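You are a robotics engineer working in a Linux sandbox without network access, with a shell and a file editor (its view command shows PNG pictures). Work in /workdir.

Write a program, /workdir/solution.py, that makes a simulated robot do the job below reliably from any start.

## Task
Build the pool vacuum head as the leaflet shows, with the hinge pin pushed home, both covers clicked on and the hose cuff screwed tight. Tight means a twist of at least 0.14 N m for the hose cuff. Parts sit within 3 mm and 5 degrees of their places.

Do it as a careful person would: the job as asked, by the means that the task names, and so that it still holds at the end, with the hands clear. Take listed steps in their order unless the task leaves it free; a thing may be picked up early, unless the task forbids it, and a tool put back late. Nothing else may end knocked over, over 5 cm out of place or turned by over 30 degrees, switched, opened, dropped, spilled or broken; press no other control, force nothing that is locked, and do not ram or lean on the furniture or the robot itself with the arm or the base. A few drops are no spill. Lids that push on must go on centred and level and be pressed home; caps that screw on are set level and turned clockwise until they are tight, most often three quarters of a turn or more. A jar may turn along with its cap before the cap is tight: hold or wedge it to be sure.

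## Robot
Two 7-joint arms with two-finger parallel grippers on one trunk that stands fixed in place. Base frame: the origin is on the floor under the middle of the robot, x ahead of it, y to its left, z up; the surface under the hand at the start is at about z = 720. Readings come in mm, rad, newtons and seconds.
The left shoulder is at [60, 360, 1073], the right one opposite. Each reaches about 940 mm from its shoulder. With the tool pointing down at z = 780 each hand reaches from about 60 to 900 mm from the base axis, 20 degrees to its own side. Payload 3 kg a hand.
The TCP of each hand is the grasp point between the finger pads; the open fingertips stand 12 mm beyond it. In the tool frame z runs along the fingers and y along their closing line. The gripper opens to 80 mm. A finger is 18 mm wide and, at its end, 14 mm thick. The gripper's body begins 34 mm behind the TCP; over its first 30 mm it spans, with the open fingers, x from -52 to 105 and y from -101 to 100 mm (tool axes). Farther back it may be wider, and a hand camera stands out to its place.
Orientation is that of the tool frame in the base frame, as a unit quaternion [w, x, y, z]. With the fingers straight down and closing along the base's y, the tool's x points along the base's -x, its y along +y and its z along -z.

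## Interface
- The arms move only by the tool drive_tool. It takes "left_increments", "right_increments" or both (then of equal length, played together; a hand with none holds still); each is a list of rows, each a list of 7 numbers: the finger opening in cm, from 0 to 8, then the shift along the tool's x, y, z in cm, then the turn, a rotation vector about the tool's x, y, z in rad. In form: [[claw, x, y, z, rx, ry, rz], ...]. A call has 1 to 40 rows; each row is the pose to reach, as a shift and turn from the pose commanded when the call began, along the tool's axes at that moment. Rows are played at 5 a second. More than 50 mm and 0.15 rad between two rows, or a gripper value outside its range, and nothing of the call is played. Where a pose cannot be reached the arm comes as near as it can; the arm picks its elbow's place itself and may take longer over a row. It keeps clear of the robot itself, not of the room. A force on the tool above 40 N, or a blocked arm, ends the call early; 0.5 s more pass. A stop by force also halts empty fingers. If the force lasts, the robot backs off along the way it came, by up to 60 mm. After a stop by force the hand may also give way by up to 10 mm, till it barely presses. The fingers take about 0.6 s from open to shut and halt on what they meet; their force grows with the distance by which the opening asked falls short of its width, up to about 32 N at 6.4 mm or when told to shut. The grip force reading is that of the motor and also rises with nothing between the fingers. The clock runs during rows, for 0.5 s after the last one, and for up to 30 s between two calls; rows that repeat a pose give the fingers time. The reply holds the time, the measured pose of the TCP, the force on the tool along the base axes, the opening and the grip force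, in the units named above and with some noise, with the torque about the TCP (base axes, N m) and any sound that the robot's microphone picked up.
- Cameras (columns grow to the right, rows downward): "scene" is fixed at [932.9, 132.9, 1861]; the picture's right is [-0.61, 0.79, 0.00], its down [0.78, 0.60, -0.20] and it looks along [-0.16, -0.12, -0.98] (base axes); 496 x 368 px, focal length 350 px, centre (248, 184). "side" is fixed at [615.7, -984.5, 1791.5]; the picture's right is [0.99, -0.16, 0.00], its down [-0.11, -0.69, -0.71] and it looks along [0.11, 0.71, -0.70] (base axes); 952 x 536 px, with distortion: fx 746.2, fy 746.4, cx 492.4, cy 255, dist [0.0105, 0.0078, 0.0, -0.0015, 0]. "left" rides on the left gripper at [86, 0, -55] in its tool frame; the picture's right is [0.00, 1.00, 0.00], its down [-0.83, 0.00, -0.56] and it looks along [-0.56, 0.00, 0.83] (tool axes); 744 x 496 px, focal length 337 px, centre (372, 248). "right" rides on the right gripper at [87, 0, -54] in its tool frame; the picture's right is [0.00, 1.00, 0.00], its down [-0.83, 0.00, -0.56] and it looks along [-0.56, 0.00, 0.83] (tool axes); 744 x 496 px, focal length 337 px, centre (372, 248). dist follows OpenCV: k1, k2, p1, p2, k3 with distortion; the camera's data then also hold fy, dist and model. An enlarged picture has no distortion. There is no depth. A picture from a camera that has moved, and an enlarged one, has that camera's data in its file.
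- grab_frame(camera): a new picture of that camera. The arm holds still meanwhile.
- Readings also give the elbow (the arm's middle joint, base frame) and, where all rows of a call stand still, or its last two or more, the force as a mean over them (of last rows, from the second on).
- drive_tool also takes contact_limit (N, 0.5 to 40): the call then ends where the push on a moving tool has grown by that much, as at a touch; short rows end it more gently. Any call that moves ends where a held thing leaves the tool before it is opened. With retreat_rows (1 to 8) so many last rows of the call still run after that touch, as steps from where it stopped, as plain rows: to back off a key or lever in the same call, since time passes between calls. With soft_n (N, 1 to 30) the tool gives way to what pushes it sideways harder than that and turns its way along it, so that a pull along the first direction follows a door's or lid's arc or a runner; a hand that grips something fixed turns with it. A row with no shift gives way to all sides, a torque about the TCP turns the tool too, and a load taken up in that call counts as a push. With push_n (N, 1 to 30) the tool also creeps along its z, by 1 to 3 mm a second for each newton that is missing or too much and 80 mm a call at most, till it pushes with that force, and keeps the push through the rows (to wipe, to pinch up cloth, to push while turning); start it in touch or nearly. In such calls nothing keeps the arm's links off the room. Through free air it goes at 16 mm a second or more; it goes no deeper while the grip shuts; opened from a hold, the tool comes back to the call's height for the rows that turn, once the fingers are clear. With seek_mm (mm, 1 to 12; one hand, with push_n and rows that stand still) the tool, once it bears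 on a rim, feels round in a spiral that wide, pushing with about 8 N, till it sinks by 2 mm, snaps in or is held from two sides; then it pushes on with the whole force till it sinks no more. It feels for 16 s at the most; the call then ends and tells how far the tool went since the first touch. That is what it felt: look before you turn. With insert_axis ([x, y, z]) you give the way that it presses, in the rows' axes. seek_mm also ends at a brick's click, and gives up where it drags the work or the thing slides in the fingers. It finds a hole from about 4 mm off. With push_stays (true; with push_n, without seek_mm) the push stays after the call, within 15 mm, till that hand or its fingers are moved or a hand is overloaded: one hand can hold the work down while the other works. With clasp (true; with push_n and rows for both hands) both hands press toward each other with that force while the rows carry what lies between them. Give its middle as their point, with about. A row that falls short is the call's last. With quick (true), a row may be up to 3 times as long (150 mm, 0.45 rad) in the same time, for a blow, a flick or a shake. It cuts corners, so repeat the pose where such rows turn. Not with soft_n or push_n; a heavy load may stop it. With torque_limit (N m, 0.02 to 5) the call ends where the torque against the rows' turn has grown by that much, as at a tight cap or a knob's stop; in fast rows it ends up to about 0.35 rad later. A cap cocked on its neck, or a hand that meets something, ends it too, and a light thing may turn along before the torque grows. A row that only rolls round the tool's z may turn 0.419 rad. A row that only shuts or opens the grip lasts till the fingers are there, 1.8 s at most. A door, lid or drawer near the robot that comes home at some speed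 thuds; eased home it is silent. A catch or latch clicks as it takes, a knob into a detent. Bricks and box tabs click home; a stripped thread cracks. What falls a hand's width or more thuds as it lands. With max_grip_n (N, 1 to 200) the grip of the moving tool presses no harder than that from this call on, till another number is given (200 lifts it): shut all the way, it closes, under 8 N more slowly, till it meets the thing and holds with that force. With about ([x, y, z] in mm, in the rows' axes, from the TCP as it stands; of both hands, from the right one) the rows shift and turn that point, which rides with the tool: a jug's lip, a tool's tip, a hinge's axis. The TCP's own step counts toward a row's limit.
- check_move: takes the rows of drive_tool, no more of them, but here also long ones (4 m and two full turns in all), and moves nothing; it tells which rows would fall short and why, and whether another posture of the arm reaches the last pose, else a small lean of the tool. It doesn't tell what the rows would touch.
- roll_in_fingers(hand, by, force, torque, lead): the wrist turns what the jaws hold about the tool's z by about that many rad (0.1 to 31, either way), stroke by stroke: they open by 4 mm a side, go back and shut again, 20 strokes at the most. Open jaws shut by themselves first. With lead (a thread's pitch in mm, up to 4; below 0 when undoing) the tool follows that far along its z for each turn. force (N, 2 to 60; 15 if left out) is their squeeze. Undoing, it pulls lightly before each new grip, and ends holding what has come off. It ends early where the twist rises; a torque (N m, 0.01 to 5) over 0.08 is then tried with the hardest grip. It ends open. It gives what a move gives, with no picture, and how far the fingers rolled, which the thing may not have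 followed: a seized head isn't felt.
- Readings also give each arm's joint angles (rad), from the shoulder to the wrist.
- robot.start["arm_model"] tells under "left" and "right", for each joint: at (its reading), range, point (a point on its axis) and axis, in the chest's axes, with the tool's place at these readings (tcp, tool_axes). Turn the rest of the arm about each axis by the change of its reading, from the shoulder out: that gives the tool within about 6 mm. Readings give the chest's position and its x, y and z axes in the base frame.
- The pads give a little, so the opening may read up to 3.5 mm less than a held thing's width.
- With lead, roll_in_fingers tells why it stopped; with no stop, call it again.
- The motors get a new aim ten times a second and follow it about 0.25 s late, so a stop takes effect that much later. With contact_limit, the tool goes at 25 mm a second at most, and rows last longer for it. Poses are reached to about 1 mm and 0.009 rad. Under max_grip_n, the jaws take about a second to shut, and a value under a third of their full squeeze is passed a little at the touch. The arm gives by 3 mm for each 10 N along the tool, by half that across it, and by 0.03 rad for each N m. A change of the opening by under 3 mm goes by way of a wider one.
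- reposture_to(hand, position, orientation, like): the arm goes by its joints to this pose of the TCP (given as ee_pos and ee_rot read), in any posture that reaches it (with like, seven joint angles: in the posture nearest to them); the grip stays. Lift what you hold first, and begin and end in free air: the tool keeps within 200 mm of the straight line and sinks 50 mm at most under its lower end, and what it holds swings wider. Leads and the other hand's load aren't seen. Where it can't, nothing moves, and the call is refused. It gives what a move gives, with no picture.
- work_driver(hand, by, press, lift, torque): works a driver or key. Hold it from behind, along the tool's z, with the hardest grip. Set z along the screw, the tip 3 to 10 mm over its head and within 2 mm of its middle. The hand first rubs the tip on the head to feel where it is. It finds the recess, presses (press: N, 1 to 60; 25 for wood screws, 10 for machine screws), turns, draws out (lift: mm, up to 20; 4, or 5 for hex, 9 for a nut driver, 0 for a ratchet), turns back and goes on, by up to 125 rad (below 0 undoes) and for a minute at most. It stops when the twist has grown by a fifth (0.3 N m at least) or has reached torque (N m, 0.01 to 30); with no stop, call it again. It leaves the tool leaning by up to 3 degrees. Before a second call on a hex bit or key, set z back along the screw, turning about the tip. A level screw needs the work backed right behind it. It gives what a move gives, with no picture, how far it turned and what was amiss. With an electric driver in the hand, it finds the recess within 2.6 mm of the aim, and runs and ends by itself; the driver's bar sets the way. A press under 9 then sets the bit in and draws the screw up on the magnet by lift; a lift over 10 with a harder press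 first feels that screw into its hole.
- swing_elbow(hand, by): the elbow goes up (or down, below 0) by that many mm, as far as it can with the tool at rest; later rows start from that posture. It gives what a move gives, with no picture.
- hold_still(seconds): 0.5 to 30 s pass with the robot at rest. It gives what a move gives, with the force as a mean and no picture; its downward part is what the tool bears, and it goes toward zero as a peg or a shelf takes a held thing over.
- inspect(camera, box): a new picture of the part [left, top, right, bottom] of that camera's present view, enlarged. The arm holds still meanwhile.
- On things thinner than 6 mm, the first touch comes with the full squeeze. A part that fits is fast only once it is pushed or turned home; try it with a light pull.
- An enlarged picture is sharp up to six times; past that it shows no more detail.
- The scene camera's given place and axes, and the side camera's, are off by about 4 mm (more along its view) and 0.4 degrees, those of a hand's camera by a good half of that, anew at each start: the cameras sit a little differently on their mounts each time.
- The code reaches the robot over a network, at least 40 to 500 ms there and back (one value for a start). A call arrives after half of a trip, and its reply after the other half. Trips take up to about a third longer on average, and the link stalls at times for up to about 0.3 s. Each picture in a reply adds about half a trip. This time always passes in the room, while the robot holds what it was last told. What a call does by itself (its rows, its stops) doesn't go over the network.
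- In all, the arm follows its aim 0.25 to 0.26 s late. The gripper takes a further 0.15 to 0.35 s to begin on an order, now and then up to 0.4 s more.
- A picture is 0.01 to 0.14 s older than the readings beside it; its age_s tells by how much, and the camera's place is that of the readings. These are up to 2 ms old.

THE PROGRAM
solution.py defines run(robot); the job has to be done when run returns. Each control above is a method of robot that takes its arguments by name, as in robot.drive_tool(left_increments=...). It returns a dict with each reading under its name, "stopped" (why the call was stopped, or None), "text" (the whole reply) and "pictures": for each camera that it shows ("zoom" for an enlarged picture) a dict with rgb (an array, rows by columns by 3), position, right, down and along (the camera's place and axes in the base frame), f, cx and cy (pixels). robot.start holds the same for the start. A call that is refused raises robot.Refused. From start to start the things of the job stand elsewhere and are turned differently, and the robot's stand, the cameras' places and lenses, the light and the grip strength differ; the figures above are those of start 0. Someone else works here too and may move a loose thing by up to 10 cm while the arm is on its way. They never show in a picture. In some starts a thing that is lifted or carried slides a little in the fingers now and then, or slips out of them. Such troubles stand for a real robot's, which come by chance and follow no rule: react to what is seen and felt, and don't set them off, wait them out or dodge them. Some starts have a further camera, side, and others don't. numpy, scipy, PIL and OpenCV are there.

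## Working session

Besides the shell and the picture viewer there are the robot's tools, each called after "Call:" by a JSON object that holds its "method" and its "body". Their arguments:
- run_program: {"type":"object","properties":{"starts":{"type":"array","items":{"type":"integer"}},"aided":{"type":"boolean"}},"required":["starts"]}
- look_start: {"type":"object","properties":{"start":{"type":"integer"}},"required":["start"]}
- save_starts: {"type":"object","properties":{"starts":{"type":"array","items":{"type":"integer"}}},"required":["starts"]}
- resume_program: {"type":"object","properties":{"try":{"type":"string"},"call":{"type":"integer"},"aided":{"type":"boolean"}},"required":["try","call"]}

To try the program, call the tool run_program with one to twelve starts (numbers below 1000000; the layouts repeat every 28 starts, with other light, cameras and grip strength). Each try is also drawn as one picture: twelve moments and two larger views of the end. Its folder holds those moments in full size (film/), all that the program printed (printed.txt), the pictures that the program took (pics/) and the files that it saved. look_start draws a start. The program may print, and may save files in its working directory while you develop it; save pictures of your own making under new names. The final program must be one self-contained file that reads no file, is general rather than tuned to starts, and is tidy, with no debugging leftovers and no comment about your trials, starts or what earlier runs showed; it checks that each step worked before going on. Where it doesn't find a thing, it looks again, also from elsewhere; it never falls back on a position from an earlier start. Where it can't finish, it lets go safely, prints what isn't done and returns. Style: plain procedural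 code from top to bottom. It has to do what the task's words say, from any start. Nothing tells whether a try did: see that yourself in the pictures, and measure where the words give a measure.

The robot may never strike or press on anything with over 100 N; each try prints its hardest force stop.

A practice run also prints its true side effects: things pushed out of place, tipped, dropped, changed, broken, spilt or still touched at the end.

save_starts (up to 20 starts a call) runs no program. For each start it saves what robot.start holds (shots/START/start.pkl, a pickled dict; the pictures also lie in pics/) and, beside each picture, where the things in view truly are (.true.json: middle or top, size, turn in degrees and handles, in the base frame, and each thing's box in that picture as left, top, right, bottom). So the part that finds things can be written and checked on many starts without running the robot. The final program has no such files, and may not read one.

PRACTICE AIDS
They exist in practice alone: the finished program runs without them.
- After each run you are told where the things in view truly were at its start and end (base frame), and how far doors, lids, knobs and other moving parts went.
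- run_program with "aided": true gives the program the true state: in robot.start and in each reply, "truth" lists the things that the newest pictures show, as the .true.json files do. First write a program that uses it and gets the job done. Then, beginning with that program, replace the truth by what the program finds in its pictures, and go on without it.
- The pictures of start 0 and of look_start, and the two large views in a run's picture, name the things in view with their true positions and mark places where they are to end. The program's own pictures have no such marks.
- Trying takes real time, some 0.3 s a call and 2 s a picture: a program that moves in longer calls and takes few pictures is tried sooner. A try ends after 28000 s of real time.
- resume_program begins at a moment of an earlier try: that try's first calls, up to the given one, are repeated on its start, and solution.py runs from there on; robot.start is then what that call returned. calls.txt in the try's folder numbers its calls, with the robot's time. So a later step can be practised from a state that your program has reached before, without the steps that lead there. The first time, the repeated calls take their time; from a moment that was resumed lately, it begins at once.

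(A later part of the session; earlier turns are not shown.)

```bash
cd /workdir; sed -n 1,70p src/b_see.py; cat src/c_move.py
```

```text
# ---------------------------------------------------------------- Seeing

CONTRAST = np.array([[0.3, 0.5, 0.2], [0.8, 0, -0.8], [-0.5, 1, -0.5]], np.float32)
TONE = np.array([[1, 0, -1], [-0.5, 1, -0.5], [1 / 3, 1 / 3, 1 / 3]], np.float32)   # warm, green, bright
GREY = ('handle', 'wheel', 'weight', 'cuff')
WORK_AREA = rectangle(545, 1010, -520, 560, 0)
BEVEL = 0.6   # the parts' edges are rounded, so that even close by they show no more exactly than this


def headroom(points, table):
    """How far points are above the table, and above the leaflet and stock that stand behind the parts."""
    x, y, z = np.moveaxis(points, -1, 0)
    return z - table - 1.4 * np.maximum(x - np.where(abs(y - 50) < 290, 940, 1000), 0)


def tool_pose(reading, hand):
    return frame(reading[hand + '_ee_pos'], Rotation.from_quat(np.roll(reading[hand + '_ee_rot'], -1)).as_matrix())


def listed_camera(shot):
    return frame(shot['position'], Rotation.from_matrix(np.c_[shot['right'], shot['down'], shot['along']]).as_matrix())


def take_picture(job, hand):
    """A new picture: where it was taken from, and which pixels have which part's colour."""
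    shot = job['robot'].grab_frame(camera=hand)['pictures'][hand]
    rgb, tool = shot['rgb'].astype(np.float32), listed_camera(shot) @ inverse(job['listed mount'][hand])
    job['tool'][hand] = tool
    picture = {'hand': hand, 'tool': tool, 'camera': tool @ job['mount'][hand], 'f': shot['f'],
               'centre': np.array([shot['cx'], shot['cy']]) - 0.5, 'size': np.array(rgb.shape[1::-1]),
               'gripper': hand_shape(round(job['reading'][hand + '_finger_gap']) + 3),
               'colour': cv2.GaussianBlur(rgb @ CONTRAST.T, (0, 0), 0.7)}
    tone = np.log(cv2.GaussianBlur(rgb, (0, 0), 0.8) + 4) @ TONE.T
    pixels = np.stack(np.meshgrid(*map(np.arange, picture['size'])), -1)
    ground = on_level(picture, pixels, job['table'])
    picture['area'] = ((ground > WORK_AREA[0]) & (ground < WORK_AREA[2]))[..., :2].all(-1)
    picture['area'] &= cv2.dilate(outline(picture, picture['gripper'], tool, 4), np.ones((7, 7))) == 0
    picture['open area'] = picture['area'] & (headroom(ground, job['table']) > -10)
    if hand not in job['wood']:
        job['wood'][hand] = np.median(tone[picture['area']], axis=0)
    warm, green, bright = np.moveaxis(tone - job['wood'][hand], -1, 0)
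    wood = picture['area'] & (abs(warm) < 0.1) & (abs(green) < 0.1)
    bright = bright - (np.median(bright[wood]) if wood.mean() > 0.03 else 0)
    blue, yellow, red = warm < -0.95, (warm > 0.2) & (green > 0.14), (warm > -0.1) & (green < -0.17)
    plain = ~(blue | yellow | red)
    grey = plain & ((warm < -0.15) | (warm < -0.05) & (bright < -0.6))
    picture['sure'] = {'plate': blue, 'cover': yellow, 'pin': red, 'cuff': grey, 'wheel': grey & (bright < 0.5),
                       'weight': grey & (bright < 0.35), 'handle': grey & (bright > -0.4)}
    picture['maybe'] = {**dict.fromkeys(GREY, plain), 'plate': warm < -0.7, 'cover': yellow, 'pin': red}
    return picture


def project(picture, points):
    seen = (points - picture['camera'][:3, 3]) @ picture['camera'][:3, :3]
    return seen[..., :2] / np.maximum(seen[..., 2:], 1.0) * picture['f'] + picture['centre']


def on_level(picture, pixels, height):
    """Where the rays through these pixels meet a level plane."""
    slopes = (pixels - picture['centre']) / picture['f']
    rays = slopes @ picture['camera'][:3, :2].T + picture['camera'][:3, 2]
    eye = picture['camera'][:3, 3]
    return eye + rays * (height - eye[2]) / np.minimum(rays[..., 2:], -1e-3)


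def outline(picture, shape, pose, pieces=None):
    image = np.zeros(picture['size'][::-1], np.uint8)
    for corners in shape['hulls'][:pieces]:


# ---------------------------------------------------------------- Moving

ROW_UNITS = np.array([0.1, 0.1, 0.1, *np.radians([1, 1, 1])])
CLEAR_HEIGHT = 75
GIVE = 0.3   # mm by which the arm yields to a newton along the tool


def from_shoulder(job, hand, points):
    return points - job['chest'] - (60, 360 * SIDE[hand], 0)


def wrist_roll(job, hand, poses):
    """The tool's heading, and how far that is from the middle of the wrist's range."""
    way = from_shoulder(job, hand, poses[..., :3, 3])
    heading = np.degrees(np.arctan2(-poses[..., 1, 0] - poses[..., 0, 1], poses[..., 1, 1] - poses[..., 0, 0]))
    middle = np.degrees(np.arctan2(way[..., 1], way[..., 0])) - 45 * SIDE[hand]
    roll = (heading - middle + 180) % 360 - 180
    return middle + roll, roll


def strain(job, hand, poses):
    """How awkward each tool pose is for the arm; infinite where it is out of reach."""
    way = from_shoulder(job, hand, poses[..., :3, 3] - 207 * poses[..., :3, 2])
    outward = np.sum(unit(way[..., :2]) * poses[..., :2, 2], -1)
    along = np.sum(way * poses[..., :3, 2], -1)
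    stretch = np.hypot(along, np.sqrt(np.maximum(np.sum(way ** 2, -1) - along ** 2, 0)) - 88)
    lean = np.degrees(np.arccos(np.clip(-poses[..., 2, 2], -1, 1)))
    roll = abs(wrist_roll(job, hand, poses)[1])
    cost = (lean / 20) ** 2 + (roll / 90) ** 2 + (np.maximum(stretch - 680, 0) / 15) ** 2
    return np.where((stretch > 708) | (lean > 55) | (outward > 0.68) | (roll > 150), np.inf, cost)


def glide(job, hand, start, end, step=40):
    """The poses on a straight way from start to end, turning the way round that the wrist can."""
    ends = []
    for pose in (start, end):
        heading = wrist_roll(job, hand, pose)[0]
        lean = Rotation.from_matrix(pose[:3, :3] @ DOWN @ turn(Z, -heading)).as_rotvec(degrees=True)
        ends.append(np.r_[pose[:3, 3], lean, heading])
    change = ends[1] - ends[0]
    count = int(max(np.linalg.norm(change[:3]) / step, (np.linalg.norm(change[3:6]) + abs(change[6])) / 7)) + 1
    return [frame(at[:3], turn(at[3:6]) @ turn(Z, at[6]) @ DOWN) for at in np.linspace(*ends, count + 1)[1:]]


def rows_for(job, hand, poses):
    rows = [[job['gap'][hand] / 10, *(offset(job['aim'][hand], pose) * ROW_UNITS)] for pose in poses]
    return {hand + '_increments': np.round(rows, 5).tolist()}


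def drive(job, hand, poses, **options):
    """Plays the poses, and keeps track of the pose that the arm aims at. Tells whether it got to the end."""
    for first in range(0, len(poses), 24):
        some = glide(job, hand, job['aim'][hand], poses[first], 48) + poses[first + 1:first + 24]
        job['reading'] = job['robot'].drive_tool(**rows_for(job, hand, some), **options)
        job['tool'][hand] = tool_pose(job['reading'], hand)
        missed = offset(some[-1], job['tool'][hand])
        settled = first + 24 >= len(poses)
        stopped = job['reading']['stopped'] or 'out of reach' in job['reading']['text']
        trust = 1 if stopped or 'push_n' in options or np.linalg.norm(missed[:3]) > 2.5 and settled else 0.5
        job['aim'][hand] = nudged(some[-1], trust * missed)
        if 'push_n' in options:
            job['aim'][hand] = raised(job['aim'][hand], -GIVE * job['reading'][hand + '_force'][2])
        if stopped:
            return False
    return True


def move(job, hand, goal, step=40, **options):
    return drive(job, hand, glide(job, hand, job['aim'][hand], goal, step) + [goal] * 2, **options)


def lifted_clear(job, hand, pose):
    """The pose, raised till the hand and what it holds are above everything on the table."""
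    held = [carry(thing['place'], SHAPES[thing['kind']]['corners']) for thing in things_on(job, hand)]
    points, table = carry(pose, np.vstack([hand_shape(80)['corners'], *held])), job['table']
    return raised(pose, max(0, table + CLEAR_HEIGHT - points[:, 2].min(), 5 - headroom(points, table).min()))


def way_over(job, hand, start, goal):
    """The poses that lead up, over everything on the table, and down to the goal."""
    corners = [start, *(lifted_clear(job, hand, pose) for pose in [start, *glide(job, hand, start, goal, 35)]), goal]
    return [pose for a, b in zip(corners, corners[1:]) if apart(a, b).max() > 0.01
            for pose in glide(job, hand, a, b, 45)] + [goal] * 2


def travel(job, hand, goal):
    return drive(job, hand, way_over(job, hand, job['aim'][hand], goal))


def park(job, hand):
    """Takes the hand to its own side: back beside the trunk, or over the table if it holds something."""
    rest = frame((620 if things_on(job, hand) else 450, 420 * SIDE[hand], job['table'] + 280), DOWN)
    if apart(job['aim'][hand], rest).max() > 20:
        travel(job, hand, rest)


def unwind(job, hand):
    """Returns an arm whose elbow has drifted aside to the posture that it started in, where the robot allows."""
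    robot = job['robot']
    if abs(job['reading'][hand + '_joint angles'][2]) > 0.7 and not things_on(job, hand):
        park(job, hand)
        with suppress(robot.Refused):
            job['reading'] = robot.reposture_to(hand=hand, position=list(job['reading'][hand + '_ee_pos']),
                                                orientation=list(job['reading'][hand + '_ee_rot']),
                                                like=job['posture'][hand])
            job['aim'][hand] = job['tool'][hand] = tool_pose(job['reading'], hand)


def make_room(job, hand):
    """Gets one arm ready for work, and the other out of its way."""
    park(job, 'left' if hand == 'right' else 'right')
    unwind(job, hand)


def set_fingers(job, hand, gap):
    """Opens or shuts the fingers, and gives the gap that they come to."""
    job['gap'][hand] = min(gap, 80)
    drive(job, hand, [job['aim'][hand]] * 4)
    return job['reading'][hand + '_finger_gap']


def view_of(job, hand, target, distance, heading=0, pitch=0):
    """The tool pose from which the camera sees the target, a little above the picture's middle."""
    rotation, mount = turn(Z, heading) @ turn(Y, -pitch) @ DOWN, job['mount'][hand]
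    return frame(target - rotation @ carry(mount, distance * unit(np.array([0, -0.15, 1]))), rotation)


def look_round(job, target, distance):
    """Close pictures of a spot from up to three sides, by the hand on its side."""
    hand, pictures = 'left' if target[1] > 0 else 'right', []
    make_room(job, hand)
    for heading in (-70, 0, 70):
        views = [lifted_clear(job, hand, view_of(job, hand, target, distance + extra, heading - 30 * SIDE[hand], pitch))
                 for pitch, extra in ((0, 0), (20, 70))]
        views = [view for view in views if strain(job, hand, view) < np.inf]
        if views:
            travel(job, hand, views[0])
            pictures.append(take_picture(job, hand))
    return pictures
```

```bash
cd /workdir; cat src/d_find.py src/e_plan.py
```

```text
# ---------------------------------------------------------------- Keeping track of the parts
# A thing has a kind, is on the table, on the plate or in a hand, and has its place in the frame of that.

COUNTS = {'plate': 1, **{kind: len(seats) for kind, seats in SEATS.items()}}
MATCH = 0.45
# How far off a part may be from where it is thought to be: shifts along, and turns about, three axes.
STEADY = [(2, 2, 0.3, 0.1, 0.1, 1), (6, 6, 0.5, 0.3, 0.3, 3)]
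LYING = [(4, 4, 0.15, 0.2, 0.2, 5), (12, 12, 0.4, 0.6, 0.6, 15)]
ASKEW = [(4, 4, 2, 2, 2, 5), (10, 10, 6, 8, 8, 15)]
HELD = [(0.5, 0.8, 0.5, 0.5, 0.5, 0.7), (0.5, 0.8, 5, 0.5, 0.7, 0.7), (3, 0.8, 4, 1.5, 6, 1.5), (8, 1, 10, 4, 18, 4)]
SET_DOWN = {'handle': (2, 1, 1, 3, 2, 2), 'pin': (0.5, 3, 0.5, 0.5, 0.5, 0.5), 'wheel': (2, 1, 3, 3, 3, 3),
            'weight': (1.5, 1.5, 3, 6, 6, 3), 'cover': (1, 1, 3, 2, 2, 1), 'cuff': (1, 1, 2, 3, 3, 3)}
# Rounds of views that cover the table, as (hand, x, y, heading); later rounds look from elsewhere.
SURVEYS = [[('left', 640, 260, 0), ('right', 640, -260, 0)],
           [('left', 700, 380, -20), ('left', 600, 90, 0), ('right', 700, -360, 20), ('right', 600, -90, 0)],
           [('left', 660, 200, 70), ('left', 700, 250, -80), ('right', 660, -200, -70), ('right', 700, -250, 80)]]


class Unfinished(Exception):
    """The job cannot go on."""


def base_of(job, on):
    if on in SIDE:
        return job['tool'][on]
    return pose_of(job, job['plate']) if on == 'plate' else np.eye(4)


def pose_of(job, thing):
    return base_of(job, thing['on']) @ thing['place']


def middle_of(job, thing):
    return carry(pose_of(job, thing), SHAPES[thing['kind']]['middle'])


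def attach(job, thing, on, pose):
    thing.update(on=on, place=inverse(base_of(job, on)) @ pose)


def things_on(job, on):
    return [thing for thing in job['things'] if thing['on'] == on]


def one_of(job, kind):
    return next(thing for thing in job['things'] if thing['kind'] == kind)


def others_than(job, thing):
    return [(other['kind'], pose_of(job, other)) for other in job['things'] if other is not thing]


def forget(job, thing):
    job['things'] = [other for other in job['things'] if other is not thing]


def lacking(job):
    have = [thing['kind'] for thing in job['things']]
    return [kind for kind, count in COUNTS.items() if have.count(kind) < count]


def over_plate(job, point):
    return (abs(carry(inverse(pose_of(job, job['plate'])), point)[:2]) < (100, 160)).all()


def measure(job, pictures, thing, spreads, axes=LEVEL):
    """Corrects a thing's place by the pictures, and tells whether it is there.

    The spreads grow wider. A wider one has to match clearly better; the widest is tried only if no other matches.
    """
    kind, start, others, needed = thing['kind'], pose_of(job, thing), others_than(job, thing), MATCH
    for spread in spreads:
        if needed == MATCH or needed < 0.9 and spread is not spreads[-1]:
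            pose, share = fit_edges(pictures, kind, start, spread, others, axes)
            if share > needed and any(colour_share(picture, kind, pose, others) > 0.55 for picture in pictures):
                attach(job, thing, thing['on'], pose)
                needed = share + 0.1
    return needed > MATCH


def measure_resting(job, pictures, thing):
    kind = thing['kind']
    if thing['on'] == 'table':
        return measure(job, pictures, thing, ASKEW if kind == 'wheel' else LYING)
    spreads = np.outer((0.25, 1, 3), SET_DOWN[kind])[len(pictures) > 1:].tolist()
    return measure(job, pictures, thing, spreads, pose_of(job, job['plate'])[:3, :3])


def measure_held(job, picture, plan):
    """Measures a part in the fingers. One picture tells little of its distance, so that counts only after a slip."""
    thing = plan['thing']
    thing['place'] = plan['gripped']
    if not measure(job, [picture], thing, HELD, picture['tool'][:3, :3]):
        return False
    middle, was = (carry(place, SHAPES[thing['kind']]['middle']) for place in (thing['place'], plan['gripped']))
    ray = unit(middle - job['mount'][picture['hand']][:3, 3])
    along = (middle - was) @ ray
    if abs(along) < 3 and np.linalg.norm(middle - was - along * ray) < 1.5:
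        thing['place'] = frame(-0.85 * along * ray) @ thing['place']
    else:
        plan['gripped'] = thing['place']
    return True


def known_outlines(job, picture, kinds=SEATS):
    """The pixels that the known parts of these kinds account for."""
    known = np.zeros(picture['size'][::-1], np.uint8)
    for kind, pose in others_than(job, None):
        if kind in kinds:
            known |= outline(picture, SHAPES[kind], pose)
    return known > 0


def find_plate(job, pictures):
    """Looks for the plate, with whatever sits on it."""
    plate, found = job['plate'], []
    kinds = {'plate'} | {thing['kind'] for thing in things_on(job, 'plate')}
    for picture in pictures:
        mask = np.any([picture['sure'][kind] for kind in kinds], axis=0) & picture['area']
        for match, pose in guess_poses(picture, 'plate', mask, job['table']):
            plate['place'] = pose
            pose, share = fit_edges([picture], 'plate', pose, LYING[0], others_than(job, plate))
            found.append((match + share, pose))
    score, pose = max(found, key=lambda sighting: sighting[0], default=(0, plate['place']))
    plate['place'] = pose
    if score > 1.25:
        job['things'].append(plate)


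def find_level(job, pictures):
    """Looks for the lacking parts where they lie level on the table. Gives those that it finds."""
    found, added = [], []
    for picture, kind in product(pictures, lacking(job)):
        mask = picture['sure'][kind] & picture['area'] & ~known_outlines(job, picture)
        floor, spread = (job['table'] + 5, ASKEW[0]) if kind == 'wheel' else (job['table'], LYING[0])
        for match, pose in guess_poses(picture, kind, mask, floor):
            pose, share = fit_edges([picture], kind, pose, spread, others_than(job, None))
            found.append((match + share, {'kind': kind, 'on': 'table', 'place': pose}, picture))
    for score, thing, picture in sorted(found, key=lambda sighting: -sighting[0]):
        drawn = outline(picture, SHAPES[thing['kind']], thing['place']) > 0
        if score > 1.25 and thing['kind'] in lacking(job) and known_outlines(job, picture)[drawn].mean() < 0.45:
            job['things'].append(thing)
            added.append(thing)
    return added


def votes_for(job, pictures, kind):
    """For each pixel: 1 if it has the part's colour, -1 if it has not, and 0 if a known part may be the reason."""
    votes = []
    for picture in pictures:
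        known, alike = (cv2.dilate(known_outlines(job, picture, kinds).astype(np.uint8), np.ones((5, 5))) > 0
                        for kinds in (SEATS, GREY if kind in GREY else [kind]))
        vote = np.where(picture['sure'][kind], 1.0 * ~alike, -1.0 * ~known) * picture['open area']
        votes.append(np.pad(vote[1:-1, 1:-1], 1).astype(np.float32))
    return votes


def find_tumbled(job, kind, spot, guesses=()):
    """Looks closely at a spot for a part that lies any way up, or on other things.

    A part that has fallen may still be creeping, so the last picture has the last word.
    """
    pictures, others = look_round(job, spot, 150 + 1.5 * SHAPES[kind]['radius']), others_than(job, None)
    if not pictures:
        return
    votes, found = votes_for(job, pictures, kind), []
    for pose in [*guesses, *tumbled_poses(pictures, votes, kind, spot, job['table'])]:
        for spread in ((4, 4, 4, 8, 8, 8), (2, 2, 2, 4, 4, 4)):
            pose, share = fit_edges(pictures, kind, pose, spread, others)
        lowest = carry(pose, SHAPES[kind]['corners'])[:, 2].min() - job['table']
        if share < 0.7 and -10 < lowest < 6 and not over_plate(job, pose[:3, 3]):
            last, last_share = fit_edges(pictures[-1:], kind, raised(pose, -lowest), (5, 5, 0.5, 5, 5, 8), others)
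            if last_share > 0.72:
                pose, share, lowest = last, 0.7, 0
        middle = carry(pose, SHAPES[kind]['middle'])
        if -3 < lowest < (70 if over_plate(job, middle) else 25) and headroom(middle, job['table']) > 0:
            found.append((share, support(pictures, votes, carry(pose, SHAPES[kind]['skin'][:300])), pose))
    share, backing, pose = max(found, key=lambda sighting: sighting[0] + sighting[1] / 2, default=(0, 0, None))
    if share > MATCH + 0.05 and backing > 0.15:
        thing = {'kind': kind}
        attach(job, thing, 'plate' if over_plate(job, carry(pose, SHAPES[kind]['middle'])) else 'table', pose)
        job['things'].append(thing)


def find_again(job, thing):
    forget(job, thing)
    find_tumbled(job, thing['kind'], middle_of(job, thing), [pose_of(job, thing)])


def covered(job, thing):
    return thing['kind'] in ('wheel', 'weight') and any(
        other['kind'] == 'cover' and np.linalg.norm(middle_of(job, other) - middle_of(job, thing)) < 65
        for other in job['things'])


def inspect(job):
    """Measures the plate and the parts on it from several sides, and forgets what is not there."""
    pictures = look_round(job, middle_of(job, job['plate']), 250)
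    if not measure(job, pictures, job['plate'], STEADY):
        forget(job, job['plate'])
        return
    for thing in things_on(job, 'plate'):
        if not (covered(job, thing) or measure_resting(job, pictures, thing)):
            forget(job, thing)


def take_round(job, views):
    pictures = []
    for hand, x, y, heading in views:
        if abs(y) < 230 or abs(job['aim']['left' if hand == 'right' else 'right'][1, 3]) < 230:
            make_room(job, hand)
        travel(job, hand, frame((x, y, job['table'] + 290), turn(Z, heading) @ DOWN))
        pictures.append(take_picture(job, hand))
    return pictures


def survey(job):
    """Checks that the plate and all parts are where they were, and searches for those that are not."""
    first_time, pictures = not job['things'], []
    for views in SURVEYS:
        fresh = take_round(job, views)
        for thing in () if pictures else things_on(job, 'table'):
            if not any(measure(job, [picture], thing, LYING[:1]) for picture in fresh):
                forget(job, thing)
        pictures += fresh
        if 'plate' in lacking(job):
            find_plate(job, fresh)
        if 'plate' in lacking(job):
            continue
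        for thing in find_level(job, fresh):
            if not first_time:
                find_again(job, thing)
        for kind in () if first_time and views is SURVEYS[0] else lacking(job):
            votes = votes_for(job, pictures, kind)
            for spot in likely_spots(pictures, votes, job['table'], SHAPES[kind]['radius'] + 20):
                if kind in lacking(job):
                    find_tumbled(job, kind, spot)
        if not lacking(job):
            break
    if 'plate' not in lacking(job) and things_on(job, 'plate'):
        inspect(job)


def find_all(job):
    for _ in range(3):
        if lacking(job):
            survey(job)
    if lacking(job):
        raise Unfinished('cannot find the ' + ' and the '.join(lacking(job)))


def calibrate(job, hand):
    """Measures how the camera really sits on the hand, and the table's height, from views round the plate."""
    plate, pictures = job['plate'], []
    make_room(job, hand)
    target = carry(plate['place'], (0, 40 * SIDE[hand], 20))
    for heading, pitch, distance in ((0, 0, 260), (0, 25, 240), (70, 0, 220), (0, -20, 200), (-70, 0, 220)):
        travel(job, hand, view_of(job, hand, target, distance, heading - 30 * SIDE[hand], pitch))
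        pictures.append(take_picture(job, hand))
    for spread in ((3, 3, 3, 0.1, 0.1, 1), (1, 1, 3, 0.1, 0.1, 0.3)):
        pose, share = fit_edges(pictures, 'plate', plate['place'], spread, others_than(job, plate),
                                mount_spread=(2, 2, 3, 0.3, 0.3, 0.3))
    if share < 0.5:
        return False
    for thing in job['things']:
        thing['place'] = raised(thing['place'], pose[2, 3] - job['table'])
    plate['place'], job['table'] = pose, pose[2, 3]
    job['mount'][hand] = inverse(pictures[0]['tool']) @ pictures[0]['camera']
    return True


# ---------------------------------------------------------------- Choosing hand and grip

PICK_ROOM, RELEASE_ROOM = 14, 7
FRONT = 555   # the table's near edge
HOME = np.array([660, -10, 0])   # x, y and heading at which both hands reach all of the plate


def cloud_of(parts):
    return np.vstack([np.zeros((0, 3))] + [carry(pose, np.vstack([SHAPES[kind]['skin'], SHAPES[kind]['points']]))
                                           for kind, pose in parts])


def clearance(tool, gap, cloud):
    """How near the hand comes to any of the points."""
    shape = hand_shape(round(gap))
    local = carry(inverse(tool), cloud)
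    local = local[(abs(local[:, :2]) < 115).all(1) & (local[:, 2] < 22)]
    return min((local @ planes[:, :3].T + planes[:, 3]).max(1).min(initial=10) for planes in shape['planes'])


def crowding(job, tool, gap, cloud, own):
    """How close the hand comes, on its way down, to the table and the cloud. It must not touch its own part either."""
    room = headroom(carry(tool, hand_shape(round(gap))['corners']), job['table']).min()
    for height in (0, 12, 28, 50):
        if room > 1.5:
            room = min(room, clearance(raised(tool, height), gap, cloud))
        if room <= 1.5 or clearance(raised(tool, height), gap, own) < 1:
            return np.inf
    return max(0, 8 - room) ** 2 / 8


def plan_move(job, thing, goal, choices, whim=0):
    """The easiest way to take a part to the goal: the hand, the grip, and the part's twin at either end.

    A part at the edge of reach may be picked a little askew; the fingers turn it straight as they shut.
    The whim adds chance to the costs, so that a way that has failed is not chosen again and again.
    """
    kind, ends = thing['kind'], (pose_of(job, thing), goal)
    centre = inverse(ends[0]) @ centre_frame(kind, ends[0], LEVEL)
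    turns = np.vstack([centre @ spin(Z, skew) @ inverse(centre) @ TWINS[kind] for skew in (0, -12, 12)])
    holds = turns @ np.array([tool for _, tool, _ in choices])[:, None]
    cloud = cloud_of(job['rest'] + [(other['kind'], pose_of(job, other)) for other in job['things']
                                    if other is not thing and other['on'] != kind])
    riders = [(other['kind'], other['place']) for other in things_on(job, kind) if other['kind'] != 'pin']
    own = cloud_of([(kind, np.eye(4))] + riders)
    costs = np.array([[strain(job, hand, end @ holds) for end in ends] for hand in SIDE])
    costs[..., len(TWINS[kind]):] += np.array([10, np.inf])[:, None, None]
    for k, end in enumerate(ends):
        heights = (end @ holds)[..., 2, :] @ np.c_[hand_shape(0)['corners'], np.ones(len(hand_shape(0)['corners']))].T
        costs[:, k, heights.min(-1) < job['table'] + 1.5] = np.inf
    fixed = [cost for cost, _, _ in choices] + job['chance'].uniform(0, whim, (2, len(choices)))
    checked = np.zeros(costs.shape[1:], bool)
    for _ in range(600):
        totals = costs.min(3).sum(1) + fixed
        arm, grip = np.unravel_index(totals.argmin(), totals.shape)
        if totals[arm, grip] == np.inf:
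            break
        twin, (_, tool, width) = costs[arm, :, grip].argmin(1), choices[grip]
        if checked[(0, 1), grip, twin].all():
            return {'hand': list(SIDE)[arm], 'thing': thing, 'grip': tool, 'width': width, 'goal': goal,
                    'cost': totals[arm, grip], 'pick': turns[twin[0]], 'put': turns[twin[1]]}
        if clearance(tool, width + RELEASE_ROOM, own) < 1:
            costs[:, :, grip] = np.inf
        for end, room in enumerate((PICK_ROOM, RELEASE_ROOM)):
            if not checked[end, grip, twin[end]]:
                checked[end, grip, twin[end]] = True
                costs[:, end, grip, twin[end]] += crowding(job, ends[end] @ holds[grip, twin[end]], width + room,
                                                           cloud, carry(ends[end], own))
    return None


def on_table(job, x, y, heading):
    return frame((x, y, job['table']), turn(Z, heading))


def stance(pose):
    return np.array([*pose[:2, 3], np.degrees(np.arctan2(pose[1, 0], pose[0, 0]))])


def room_beside(plate, points):
    return (abs(carry(inverse(plate), points)[:, :2]) - (90, 150)).max(1).min(initial=99)


def loose_parts(job):
    return [thing for thing in things_on(job, 'table') if thing is not job['plate']]


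def plate_path(job):
    """Small steps, clear of the loose parts and the wheels' rest, that take the plate as near to home as it gets."""
    obstacles = job['rest'] + [(thing['kind'], thing['place']) for thing in loose_parts(job)]
    edges = np.vstack([carry(pose, np.vstack([SHAPES[kind]['corners'], SHAPES[kind]['points'][::6]]))
                       for kind, pose in obstacles])
    origin = stance(pose_of(job, job['plate']))

    def place(cell):
        return on_table(job, *(origin + np.multiply(cell, (5, 5, 2))))

    @lru_cache(None)
    def room(cell):
        return room_beside(place(cell), edges)

    def cost(cell):
        away = np.linalg.norm((origin + np.multiply(cell, (5, 5, 2)) - HOME) * (1, 1, 2))
        overhang = FRONT - carry(place(cell), rectangle(-90, 90, -150, 150, 0))[:, 0].min()
        return away + 2 * max(0, 45 - room(cell)) + 30 * max(0, 30 - room(cell)) + 3 * max(0, overhang)

    paths, frontier = {(0, 0, 0): [place((0, 0, 0))]}, [(0, 0, 0)]
    for _ in range(1500):
        if not frontier or cost(frontier[0]) < 4.1:
            break
        cell = frontier.pop(0)
        for step in product((-1, 0, 1), repeat=3):
            near = tuple(np.add(cell, step))
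            if near not in paths and room(near) >= min(14, room(cell)):
                paths[near] = paths[cell] + [place(near)]
                insort(frontier, near, key=cost)
    return paths[min(paths, key=cost)]


def free_place(job, thing, rotation, near):
    """A pose on the table close to a given spot, with room for the part and out of the plate's way."""
    kind = thing['kind']
    taken = KDTree(cloud_of(others_than(job, thing) + job['rest'] + [('plate', on_table(job, *HOME))])[:, :2])
    spots = np.array(list(product(range(630, 840, 15), range(-380, 461, 15), [0])))
    lying = resting(kind, rotation, np.zeros(2), job['table'] + 1)
    poses = np.array([frame(spot) for spot in spots]) @ lying
    points = spots[:, None, :2] + carry(lying, SHAPES[kind]['skin'][:80])[:, :2]
    room = np.minimum(taken.query(points, distance_upper_bound=50)[0], points[..., 0] - FRONT).min(1)
    costs = np.linalg.norm(spots[:, :2] - near[:2], axis=1) + 20 * np.maximum(40 - room, 0)
    if thing['on'] in SIDE:
        costs += 10 * np.minimum(strain(job, thing['on'], poses @ inverse(thing['place'])), 100)
    return poses[costs.argmin()]


def righted(kind, rotation, share):
    """The rotation, tilted by a share of the way to how the part stands when it is built in."""
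    ups = TWINS[kind][:, 2, :3] @ rotation.T
    up = ups[ups[:, 2].argmax()]
    return turn(unit(np.cross(up, Z) + 1e-6 * X), share * np.degrees(np.arccos(min(up[2], 1)))) @ rotation


def plan_aside(job, thing, whim):
    """A way to take a part to a free spot, turning it as nearly upright as one grip allows."""
    kind, near = thing['kind'], np.array([680, np.clip(middle_of(job, thing)[1], -260, 260)])
    for share in (1, 0.8, 0.62, 0.45, 0.3, 0):
        rotation = righted(kind, pose_of(job, thing)[:3, :3], share)
        goals = [free_place(job, thing, turn(Z, yaw) @ rotation, near) for yaw in (0, 90, 180, 270)]
        plans = [plan for goal in goals if (plan := plan_move(job, thing, goal, GRIPS[kind] + SPARE_GRIPS[kind], whim))]
        if plans:
            return min(plans, key=lambda plan: plan['cost'])
    return None
```

```bash
cd /workdir; cat src/f_do.py
```

```text
# ---------------------------------------------------------------- Picking and placing

def over(job, thing, grip):
    """The tool's pose over a part, with the fingertips just above it."""
    tool = pose_of(job, thing) @ grip
    top = carry(pose_of(job, thing), SHAPES[thing['kind']]['corners'])[:, 2].max()
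    return raised(tool, top + 22 - tool[2, 3])


def holding(job, plan):
    return -5 < job['reading'][plan['hand'] + '_finger_gap'] - plan['width'] < 4


def let_go(job, hand, gap):
    """Opens the fingers and draws them straight up."""
    for thing in things_on(job, hand):
        attach(job, thing, 'table', pose_of(job, thing))
    set_fingers(job, hand, gap)
    move(job, hand, raised(job['aim'][hand], 45), 15)


def locate(job, hand, thing):
    """Takes a picture and measures a resting part in it, and the plate if it is on that."""
    pictures = [take_picture(job, hand)]
    return ((thing['on'] == 'table' or measure(job, pictures, job['plate'], STEADY))
            and measure_resting(job, pictures, thing))


def grasp(job, plan):
    """Looks at a part from two heights, comes down on it and shuts the fingers. Tells whether they hold it."""
    hand, thing, grip = plan['hand'], plan['thing'], plan['pick'] @ plan['grip']
    make_room(job, hand)
    job['gap'][hand] = min(plan['width'] + PICK_ROOM, 80)
    travel(job, hand, raised(over(job, thing, grip), 70))
    for _ in range(2):
        if not (locate(job, hand, thing) and move(job, hand, over(job, thing, grip))):
            return False
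    plan['origin'] = pose_of(job, thing) @ plan['pick']
    if move(job, hand, pose_of(job, thing) @ grip, contact_limit=5):
        set_fingers(job, hand, 0)
        if holding(job, plan):
            slack = offset(job['tool'][hand], plan['origin'] @ plan['grip']) * (1, 0, 1, 0, 1, 0)
            plan['gripped'] = nudged(np.eye(4), slack) @ inverse(plan['grip'])
            thing.update(on=hand, place=plan['gripped'])
            return True
    let_go(job, hand, plan['width'] + PICK_ROOM)
    if thing is not job['plate']:
        find_again(job, thing)
    return False


def lift(job, plan):
    """Lifts the held part a little, and tells whether it comes free."""
    hand, start = plan['hand'], job['aim'][plan['hand']]
    if move(job, hand, raised(start, 16), 8) and job['reading'][hand + '_mean force'][2] > -3:
        return holding(job, plan)
    if holding(job, plan):
        move(job, hand, start, contact_limit=8)
    return False


def lower(job, hand):
    """Lowers what the hand holds till it rests on something."""
    for thing in things_on(job, hand):
        lowest = carry(pose_of(job, thing), SHAPES[thing['kind']]['corners'])[:, 2].min()
        move(job, hand, raised(job['aim'][hand], job['table'] - 2 - lowest), contact_limit=4)


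def set_down(job, plan, goal):
    """Lowers the held part onto the table and looks at how it lies. One that is stuck or lost is just let go."""
    hand, thing = plan['hand'], plan['thing']
    if holding(job, plan) and lift(job, plan):
        travel(job, hand, raised(goal @ inverse(thing['place']), 25))
        if holding(job, plan):
            lower(job, hand)
    held = holding(job, plan)
    let_go(job, hand, plan['width'] + PICK_ROOM)
    if held:
        find_again(job, thing)
    else:
        forget(job, thing)


def shift_plate(job, press_pin=False):
    """Slides the plate, held by its hinge, toward home. Tells whether it did.

    With the pin in, that grip presses it home, and the fingers' gap shows that it is.
    """
    plate, path, seat = job['plate'], plate_path(job), SEATS['pin'][0]
    pin = next((thing for thing in job['things'] if thing['kind'] == 'pin' and started_in(job, thing, seat)), None)
    short, choices = (seat_error(job, pin, seat)[0], GRIPS['pinned plate']) if pin else (0, GRIPS['plate'])
    plan = (len(path) > 3 or press_pin) and short < 9.5 and plan_move(job, plate, path[-1], choices)
    if not plan:
        return False
    plan['pick'] = frame(-short / 2 * Y) @ plan['pick']
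    if not grasp(job, plan):
        forget(job, plate)
        return True
    hand, path = plan['hand'], [pose @ plan['grip'] for pose in plate_path(job)]
    if pin and job['reading'][hand + '_finger_gap'] < plan['width'] + 1:
        pin.update(on='plate', place=frame(seat), pressed=True)
    drive(job, hand, [raised(pose, 3) for pose in path] + path[-1:] * 3, contact_limit=12)
    let_go(job, hand, plan['width'] + PICK_ROOM)
    plate['place'] = on_table(job, *stance(plate['place']))
    if not measure(job, [take_picture(job, hand)], plate, STEADY):
        forget(job, plate)
    return True


def make_way(job, thing, whim):
    """For want of a way to the seat: shifts the plate, or else sets aside what keeps it from home, or the part."""
    if not shift_plate(job):
        blocking = [other for other in loose_parts(job)
                    if room_beside(on_table(job, *HOME), cloud_of([(other['kind'], other['place'])])) < 30]
        plan = next((plan for other in blocking + [thing] if (plan := plan_aside(job, other, whim))), None)
        if plan and grasp(job, plan):
            set_down(job, plan, plan['goal'] @ plan['put'])
        else:
            survey(job)


# ---------------------------------------------------------------- Seating the parts

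# Aims beside the seat, tried in turn. The pin gets the first two only: it shows too little of how it lies in the hand.
MISSES = 0.7 * np.array([(0, 0, 0), (0, 0, 0), (1, 1, 1), (-1, -1, -1), (1, -1, -1), (-1, 1, 1)])


def place_on_plate(job, thing):
    """A part's pose in the plate's frame, taking the twin that is turned least."""
    alike = inverse(pose_of(job, job['plate'])) @ pose_of(job, thing) @ TWINS[thing['kind']]
    return untwisted(thing['kind'], alike[np.einsum('kii->k', alike).argmax()], np.eye(4))


def seat_error(job, thing, seat):
    """How far a part is short of its seat, on the whole and at its worst corner, and how far beside its way in."""
    kind, place = thing['kind'], place_on_plate(job, thing)
    points, way = np.vstack([SHAPES[kind]['middle'], SHAPES[kind]['corners']]), unit(ENTRY[kind])
    shifts = carry(place, points) - points - seat
    beside = np.linalg.norm(np.cross(shifts[0], way)) if apart(place, np.eye(4))[1] < 15 else np.inf
    return shifts[0] @ way, (shifts @ way).max(), beside


def sits_in(job, thing, seat):
    short, proud, beside = seat_error(job, thing, seat)
    return -10 < short < 2.8 and proud < 4.2 and beside < 3 and (thing['kind'] not in PRESSED or 'pressed' in thing)


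def started_in(job, thing, seat):
    """Whether a pin or cover has begun its way in, so that it only needs a push. A pin sags till it is through."""
    kind, (short, _, beside) = thing['kind'], seat_error(job, thing, seat)
    return kind in PRESSED and -3 < short < np.linalg.norm(ENTRY[kind]) - 6 and beside < (6 if kind == 'pin' else 3.5)


def tool_for(job, plan, seat, shift):
    return pose_of(job, job['plate']) @ frame(seat + shift) @ plan['put'] @ inverse(plan['thing']['place'])


def measure_both(job, plan):
    """Measures the plate and the held part in one picture, and tells whether both are there."""
    if not holding(job, plan):
        return False
    picture = take_picture(job, plan['hand'])
    if not measure(job, [picture], job['plate'], STEADY):
        forget(job, job['plate'])
        return False
    return measure_held(job, picture, plan)


def line_up(job, plan, seat):
    """Brings the held part to where its way into the seat begins. Tells whether it got there."""
    hand, entry = plan['hand'], ENTRY[plan['thing']['kind']]
    for _ in range(4):
        if not measure_both(job, plan):
            return False
        goal = tool_for(job, plan, seat, entry)
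        near = (apart(job['tool'][hand], goal) < (2.5, 2)).all()
        if not move(job, hand, goal, contact_limit=4):
            return False
        if near:
            break
    return True


def straighten(job, plan, seat):
    """Sets a held part that has begun its way in square to that way, at the depth that it has."""
    hand, thing, plate = plan['hand'], plan['thing'], pose_of(job, job['plate'])
    square = frame(seat + seat_error(job, thing, seat)[0] * unit(ENTRY[thing['kind']]))
    move(job, hand, plate @ square @ inverse(plate @ place_on_plate(job, thing)) @ job['tool'][hand], contact_limit=4)


def push_in(job, plan, seat):
    """Moves the held part along its way into the seat. Tells whether it went far enough to be let go."""
    hand, thing = plan['hand'], plan['thing']
    kind = thing['kind']
    extra, force, slack = PRESS[kind]
    way, release = pose_of(job, job['plate'])[:3, :3] @ unit(ENTRY[kind]), np.linalg.norm(RELEASE[kind])
    for stage in (29, 20, release - extra) if kind == 'pin' else (release - extra,):
        goal = frame(min(0, stage - seat_error(job, thing, seat)[0]) * way) @ job['aim'][hand]
        if kind == 'pin':   # it has to bear down a little, or it lifts the plate and drags it along
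            goal = raised(goal, GIVE * (job['reading'][hand + '_force'][2] - 1.5))
        free = move(job, hand, goal, 2.5, contact_limit=force)
        if kind == 'cover' and ('snap' in job['reading']['text'] or not free and plan['pushes']):
            thing['pressed'] = True
        if not measure_both(job, plan) or seat_error(job, thing, seat)[0] > max(stage + 2.5, release + slack + 1):
            return False
    return True


def put_in(job, plan, seat):
    """Takes the held part to its seat and pushes it in. Tells whether it may be let go there."""
    hand, kind = plan['hand'], plan['thing']['kind']
    plan['pushes'] = started_in(job, plan['thing'], seat)
    if plan['pushes']:
        straighten(job, plan, seat)
        return push_in(job, plan, seat)
    if not (lift(job, plan) and travel(job, hand, tool_for(job, plan, seat, ENTRY[kind] + 20 * Z))):
        return False
    for miss in MISSES[:2] if kind == 'pin' else MISSES:
        if not line_up(job, plan, seat + np.cross(unit(ENTRY[kind]), miss)):
            return False
        start = job['aim'][hand]
        if push_in(job, plan, seat):
            return True
        move(job, hand, start, 10)
    return False


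def leave(job, plan, seat):
    """Lets go of the part in its seat, and looks at how it lies."""
    hand, thing = plan['hand'], plan['thing']
    let_go(job, hand, plan['width'] + RELEASE_ROOM)
    attach(job, thing, 'plate', raised(pose_of(job, thing), -np.linalg.norm(RELEASE[thing['kind']])))
    job['gap'][hand] = 70
    move(job, hand, raised(job['aim'][hand], 5))
    if not (locate(job, hand, thing) and (sits_in(job, thing, seat) or started_in(job, thing, seat))):
        inspect(job)


def give_up(job, plan):
    """Returns the held part to the table, near where it came from, and looks everything over."""
    thing = plan['thing']
    if holding(job, plan) and 'plate' in lacking(job) and lift(job, plan):
        find_plate(job, take_round(job, SURVEYS[0]))
    here = carry(plan['origin'], SHAPES[thing['kind']]['middle'])
    set_down(job, plan, free_place(job, thing, plan['origin'][:3, :3], here))
    survey(job)


def install(job, kind, seat, whim):
    """One attempt to get a part of this kind into the seat. Parts that lie astray on the plate go first."""
    spare = [thing for thing in job['things']
             if thing['kind'] == kind and not any(sits_in(job, thing, other) for other in SEATS[kind])]
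    spare = ([thing for thing in spare if started_in(job, thing, seat)]
             or [thing for thing in spare if thing['on'] == 'plate'] or spare)
    if kind == 'pin' and started_in(job, spare[0], seat) and shift_plate(job, press_pin=True):
        return
    goal = pose_of(job, job['plate']) @ frame(seat + RELEASE[kind])
    plans = [plan for thing in spare if (plan := plan_move(job, thing, goal, GRIPS[kind], whim))]
    plan = min(plans, key=lambda plan: plan['cost'], default=None)
    if not plan:
        make_way(job, spare[0], whim)
    elif not grasp(job, plan):
        survey(job)
    elif put_in(job, plan, seat):
        leave(job, plan, seat)
    else:
        give_up(job, plan)


def empty_seats(job):
    return [(kind, seat) for kind, seats in SEATS.items() for seat in seats
            if not any(thing['kind'] == kind and sits_in(job, thing, seat) for thing in job['things'])]


def assemble(job, last_kind):
    """Fills the seats in the leaflet's order, up to those of this kind."""
    kinds, attempts = list(SEATS)[:list(SEATS).index(last_kind) + 1], []
    find_all(job)
    while steps := [step for step in empty_seats(job) if step[0] in kinds]:
        if attempts.count(steps[0]) > 11:
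            raise Unfinished(f'the {steps[0][0]} does not go into its seat')
        install(job, *steps[0], 3 * attempts.count(steps[0]))
        attempts.append(steps[0])
        find_all(job)


# ---------------------------------------------------------------- Screwing

def cuff_grip(job, hand, roll):
    """The tool upright on the cuff, at this roll from the middle of the wrist's range."""
    spot = carry(pose_of(job, job['plate']), SEATS['cuff'][0] + 41 * Z)
    heading, present = wrist_roll(job, hand, frame(spot, DOWN))
    return frame(spot, turn(Z, heading - present + roll) @ DOWN)


def screw_stroke(job, hand):
    """Turns the gripped cuff clockwise and gives the twist at the end.

    The arm backs off where the twist stops it, so the rest of the way goes in small steps.
    """
    start = job['aim'][hand]
    if not drive(job, hand, [start @ spin(Z, 10 * k) for k in range(1, 23)], push_n=6, torque_limit=0.2):
        for _ in range(14):
            drive(job, hand, [job['aim'][hand] @ spin(Z, 3)] * 3, push_n=6)
            if job['reading'][hand + '_wrist_torque'][2] > 0.33:
                break
    return job['reading'][hand + '_wrist_torque'][2]


def screw_tight(job):
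    """Screws the cuff on, stroke by stroke. Tells whether the twist shows it tight."""
    hand, tight = min(SIDE, key=lambda hand: strain(job, hand, cuff_grip(job, hand, 0))), False
    if strain(job, hand, cuff_grip(job, hand, 0)) > 1 and shift_plate(job):
        return False
    make_room(job, hand)
    job['gap'][hand] = 50
    travel(job, hand, raised(cuff_grip(job, hand, 115), 40))
    for _ in range(8):
        if not (measure(job, [take_picture(job, hand)], job['plate'], STEADY)
                and move(job, hand, cuff_grip(job, hand, 115), contact_limit=5)
                and 33 < set_fingers(job, hand, 0) < 42):
            break
        tight = screw_stroke(job, hand) > 0.28
        set_fingers(job, hand, 50)
        if tight:
            break
        move(job, hand, cuff_grip(job, hand, 115))
    let_go(job, hand, 50)
    one_of(job, 'cuff')['place'] = frame(SEATS['cuff'][0] - (THREAD if tight else THREAD / 2) * Z)
    return tight


# ---------------------------------------------------------------- The job

def begin(robot):
    start = robot.start
    tools = {hand: tool_pose(start, hand) for hand in SIDE}
    mounts = {hand: inverse(tools[hand]) @ listed_camera(start['pictures'][hand]) for hand in SIDE}
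    return {'robot': robot, 'reading': start, 'chest': np.array(start['chest position']), 'table': 720.0,
            'tool': tools, 'aim': dict(tools), 'gap': dict.fromkeys(SIDE, 80), 'listed mount': mounts,
            'mount': dict(mounts), 'wood': {}, 'plate': {'kind': 'plate', 'on': 'table', 'place': np.eye(4)},
            'posture': {hand: list(start[hand + '_joint angles']) for hand in SIDE},
            'things': [], 'rest': [], 'tight': False, 'chance': np.random.default_rng(0)}


def build(job):
    find_all(job)
    job['rest'] = [('rest', on_table(job, *stance(pose))) for kind, pose in others_than(job, None) if kind == 'wheel']
    for _ in range(3):
        shift_plate(job)
        if not lacking(job):
            break
        find_all(job)
    for hand in SIDE:
        if not any(calibrate(job, hand) or survey(job) for _ in range(3)):
            raise Unfinished('cannot measure the plate')
    assemble(job, 'weight')
    inspect(job)
    for _ in range(6):
        assemble(job, 'cuff')
        job['tight'] = job['tight'] or screw_tight(job)
        inspect(job)
        if not lacking(job) and not empty_seats(job):
            job['tight'] = job['tight'] and seat_error(job, one_of(job, 'cuff'), SEATS['cuff'][0])[0] < -THREAD / 2
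            if job['tight']:
                return
    raise Unfinished('the last look does not show the head finished')


def run(robot):
    job = begin(robot)
    try:
        build(job)
    except (Unfinished, robot.Refused) as reason:
        left = [f'fit a {kind}' for kind, _ in empty_seats(job)] + ([] if job['tight'] else ['tighten the cuff'])
        print(f'Not done: {reason}. Left to do: {", ".join(left)}.')
        for hand in SIDE:
            if job['gap'][hand] == 0:
                lower(job, hand)
                let_go(job, hand, job['reading'][hand + '_finger_gap'] + PICK_ROOM)
    for hand in SIDE:
        park(job, hand)
```

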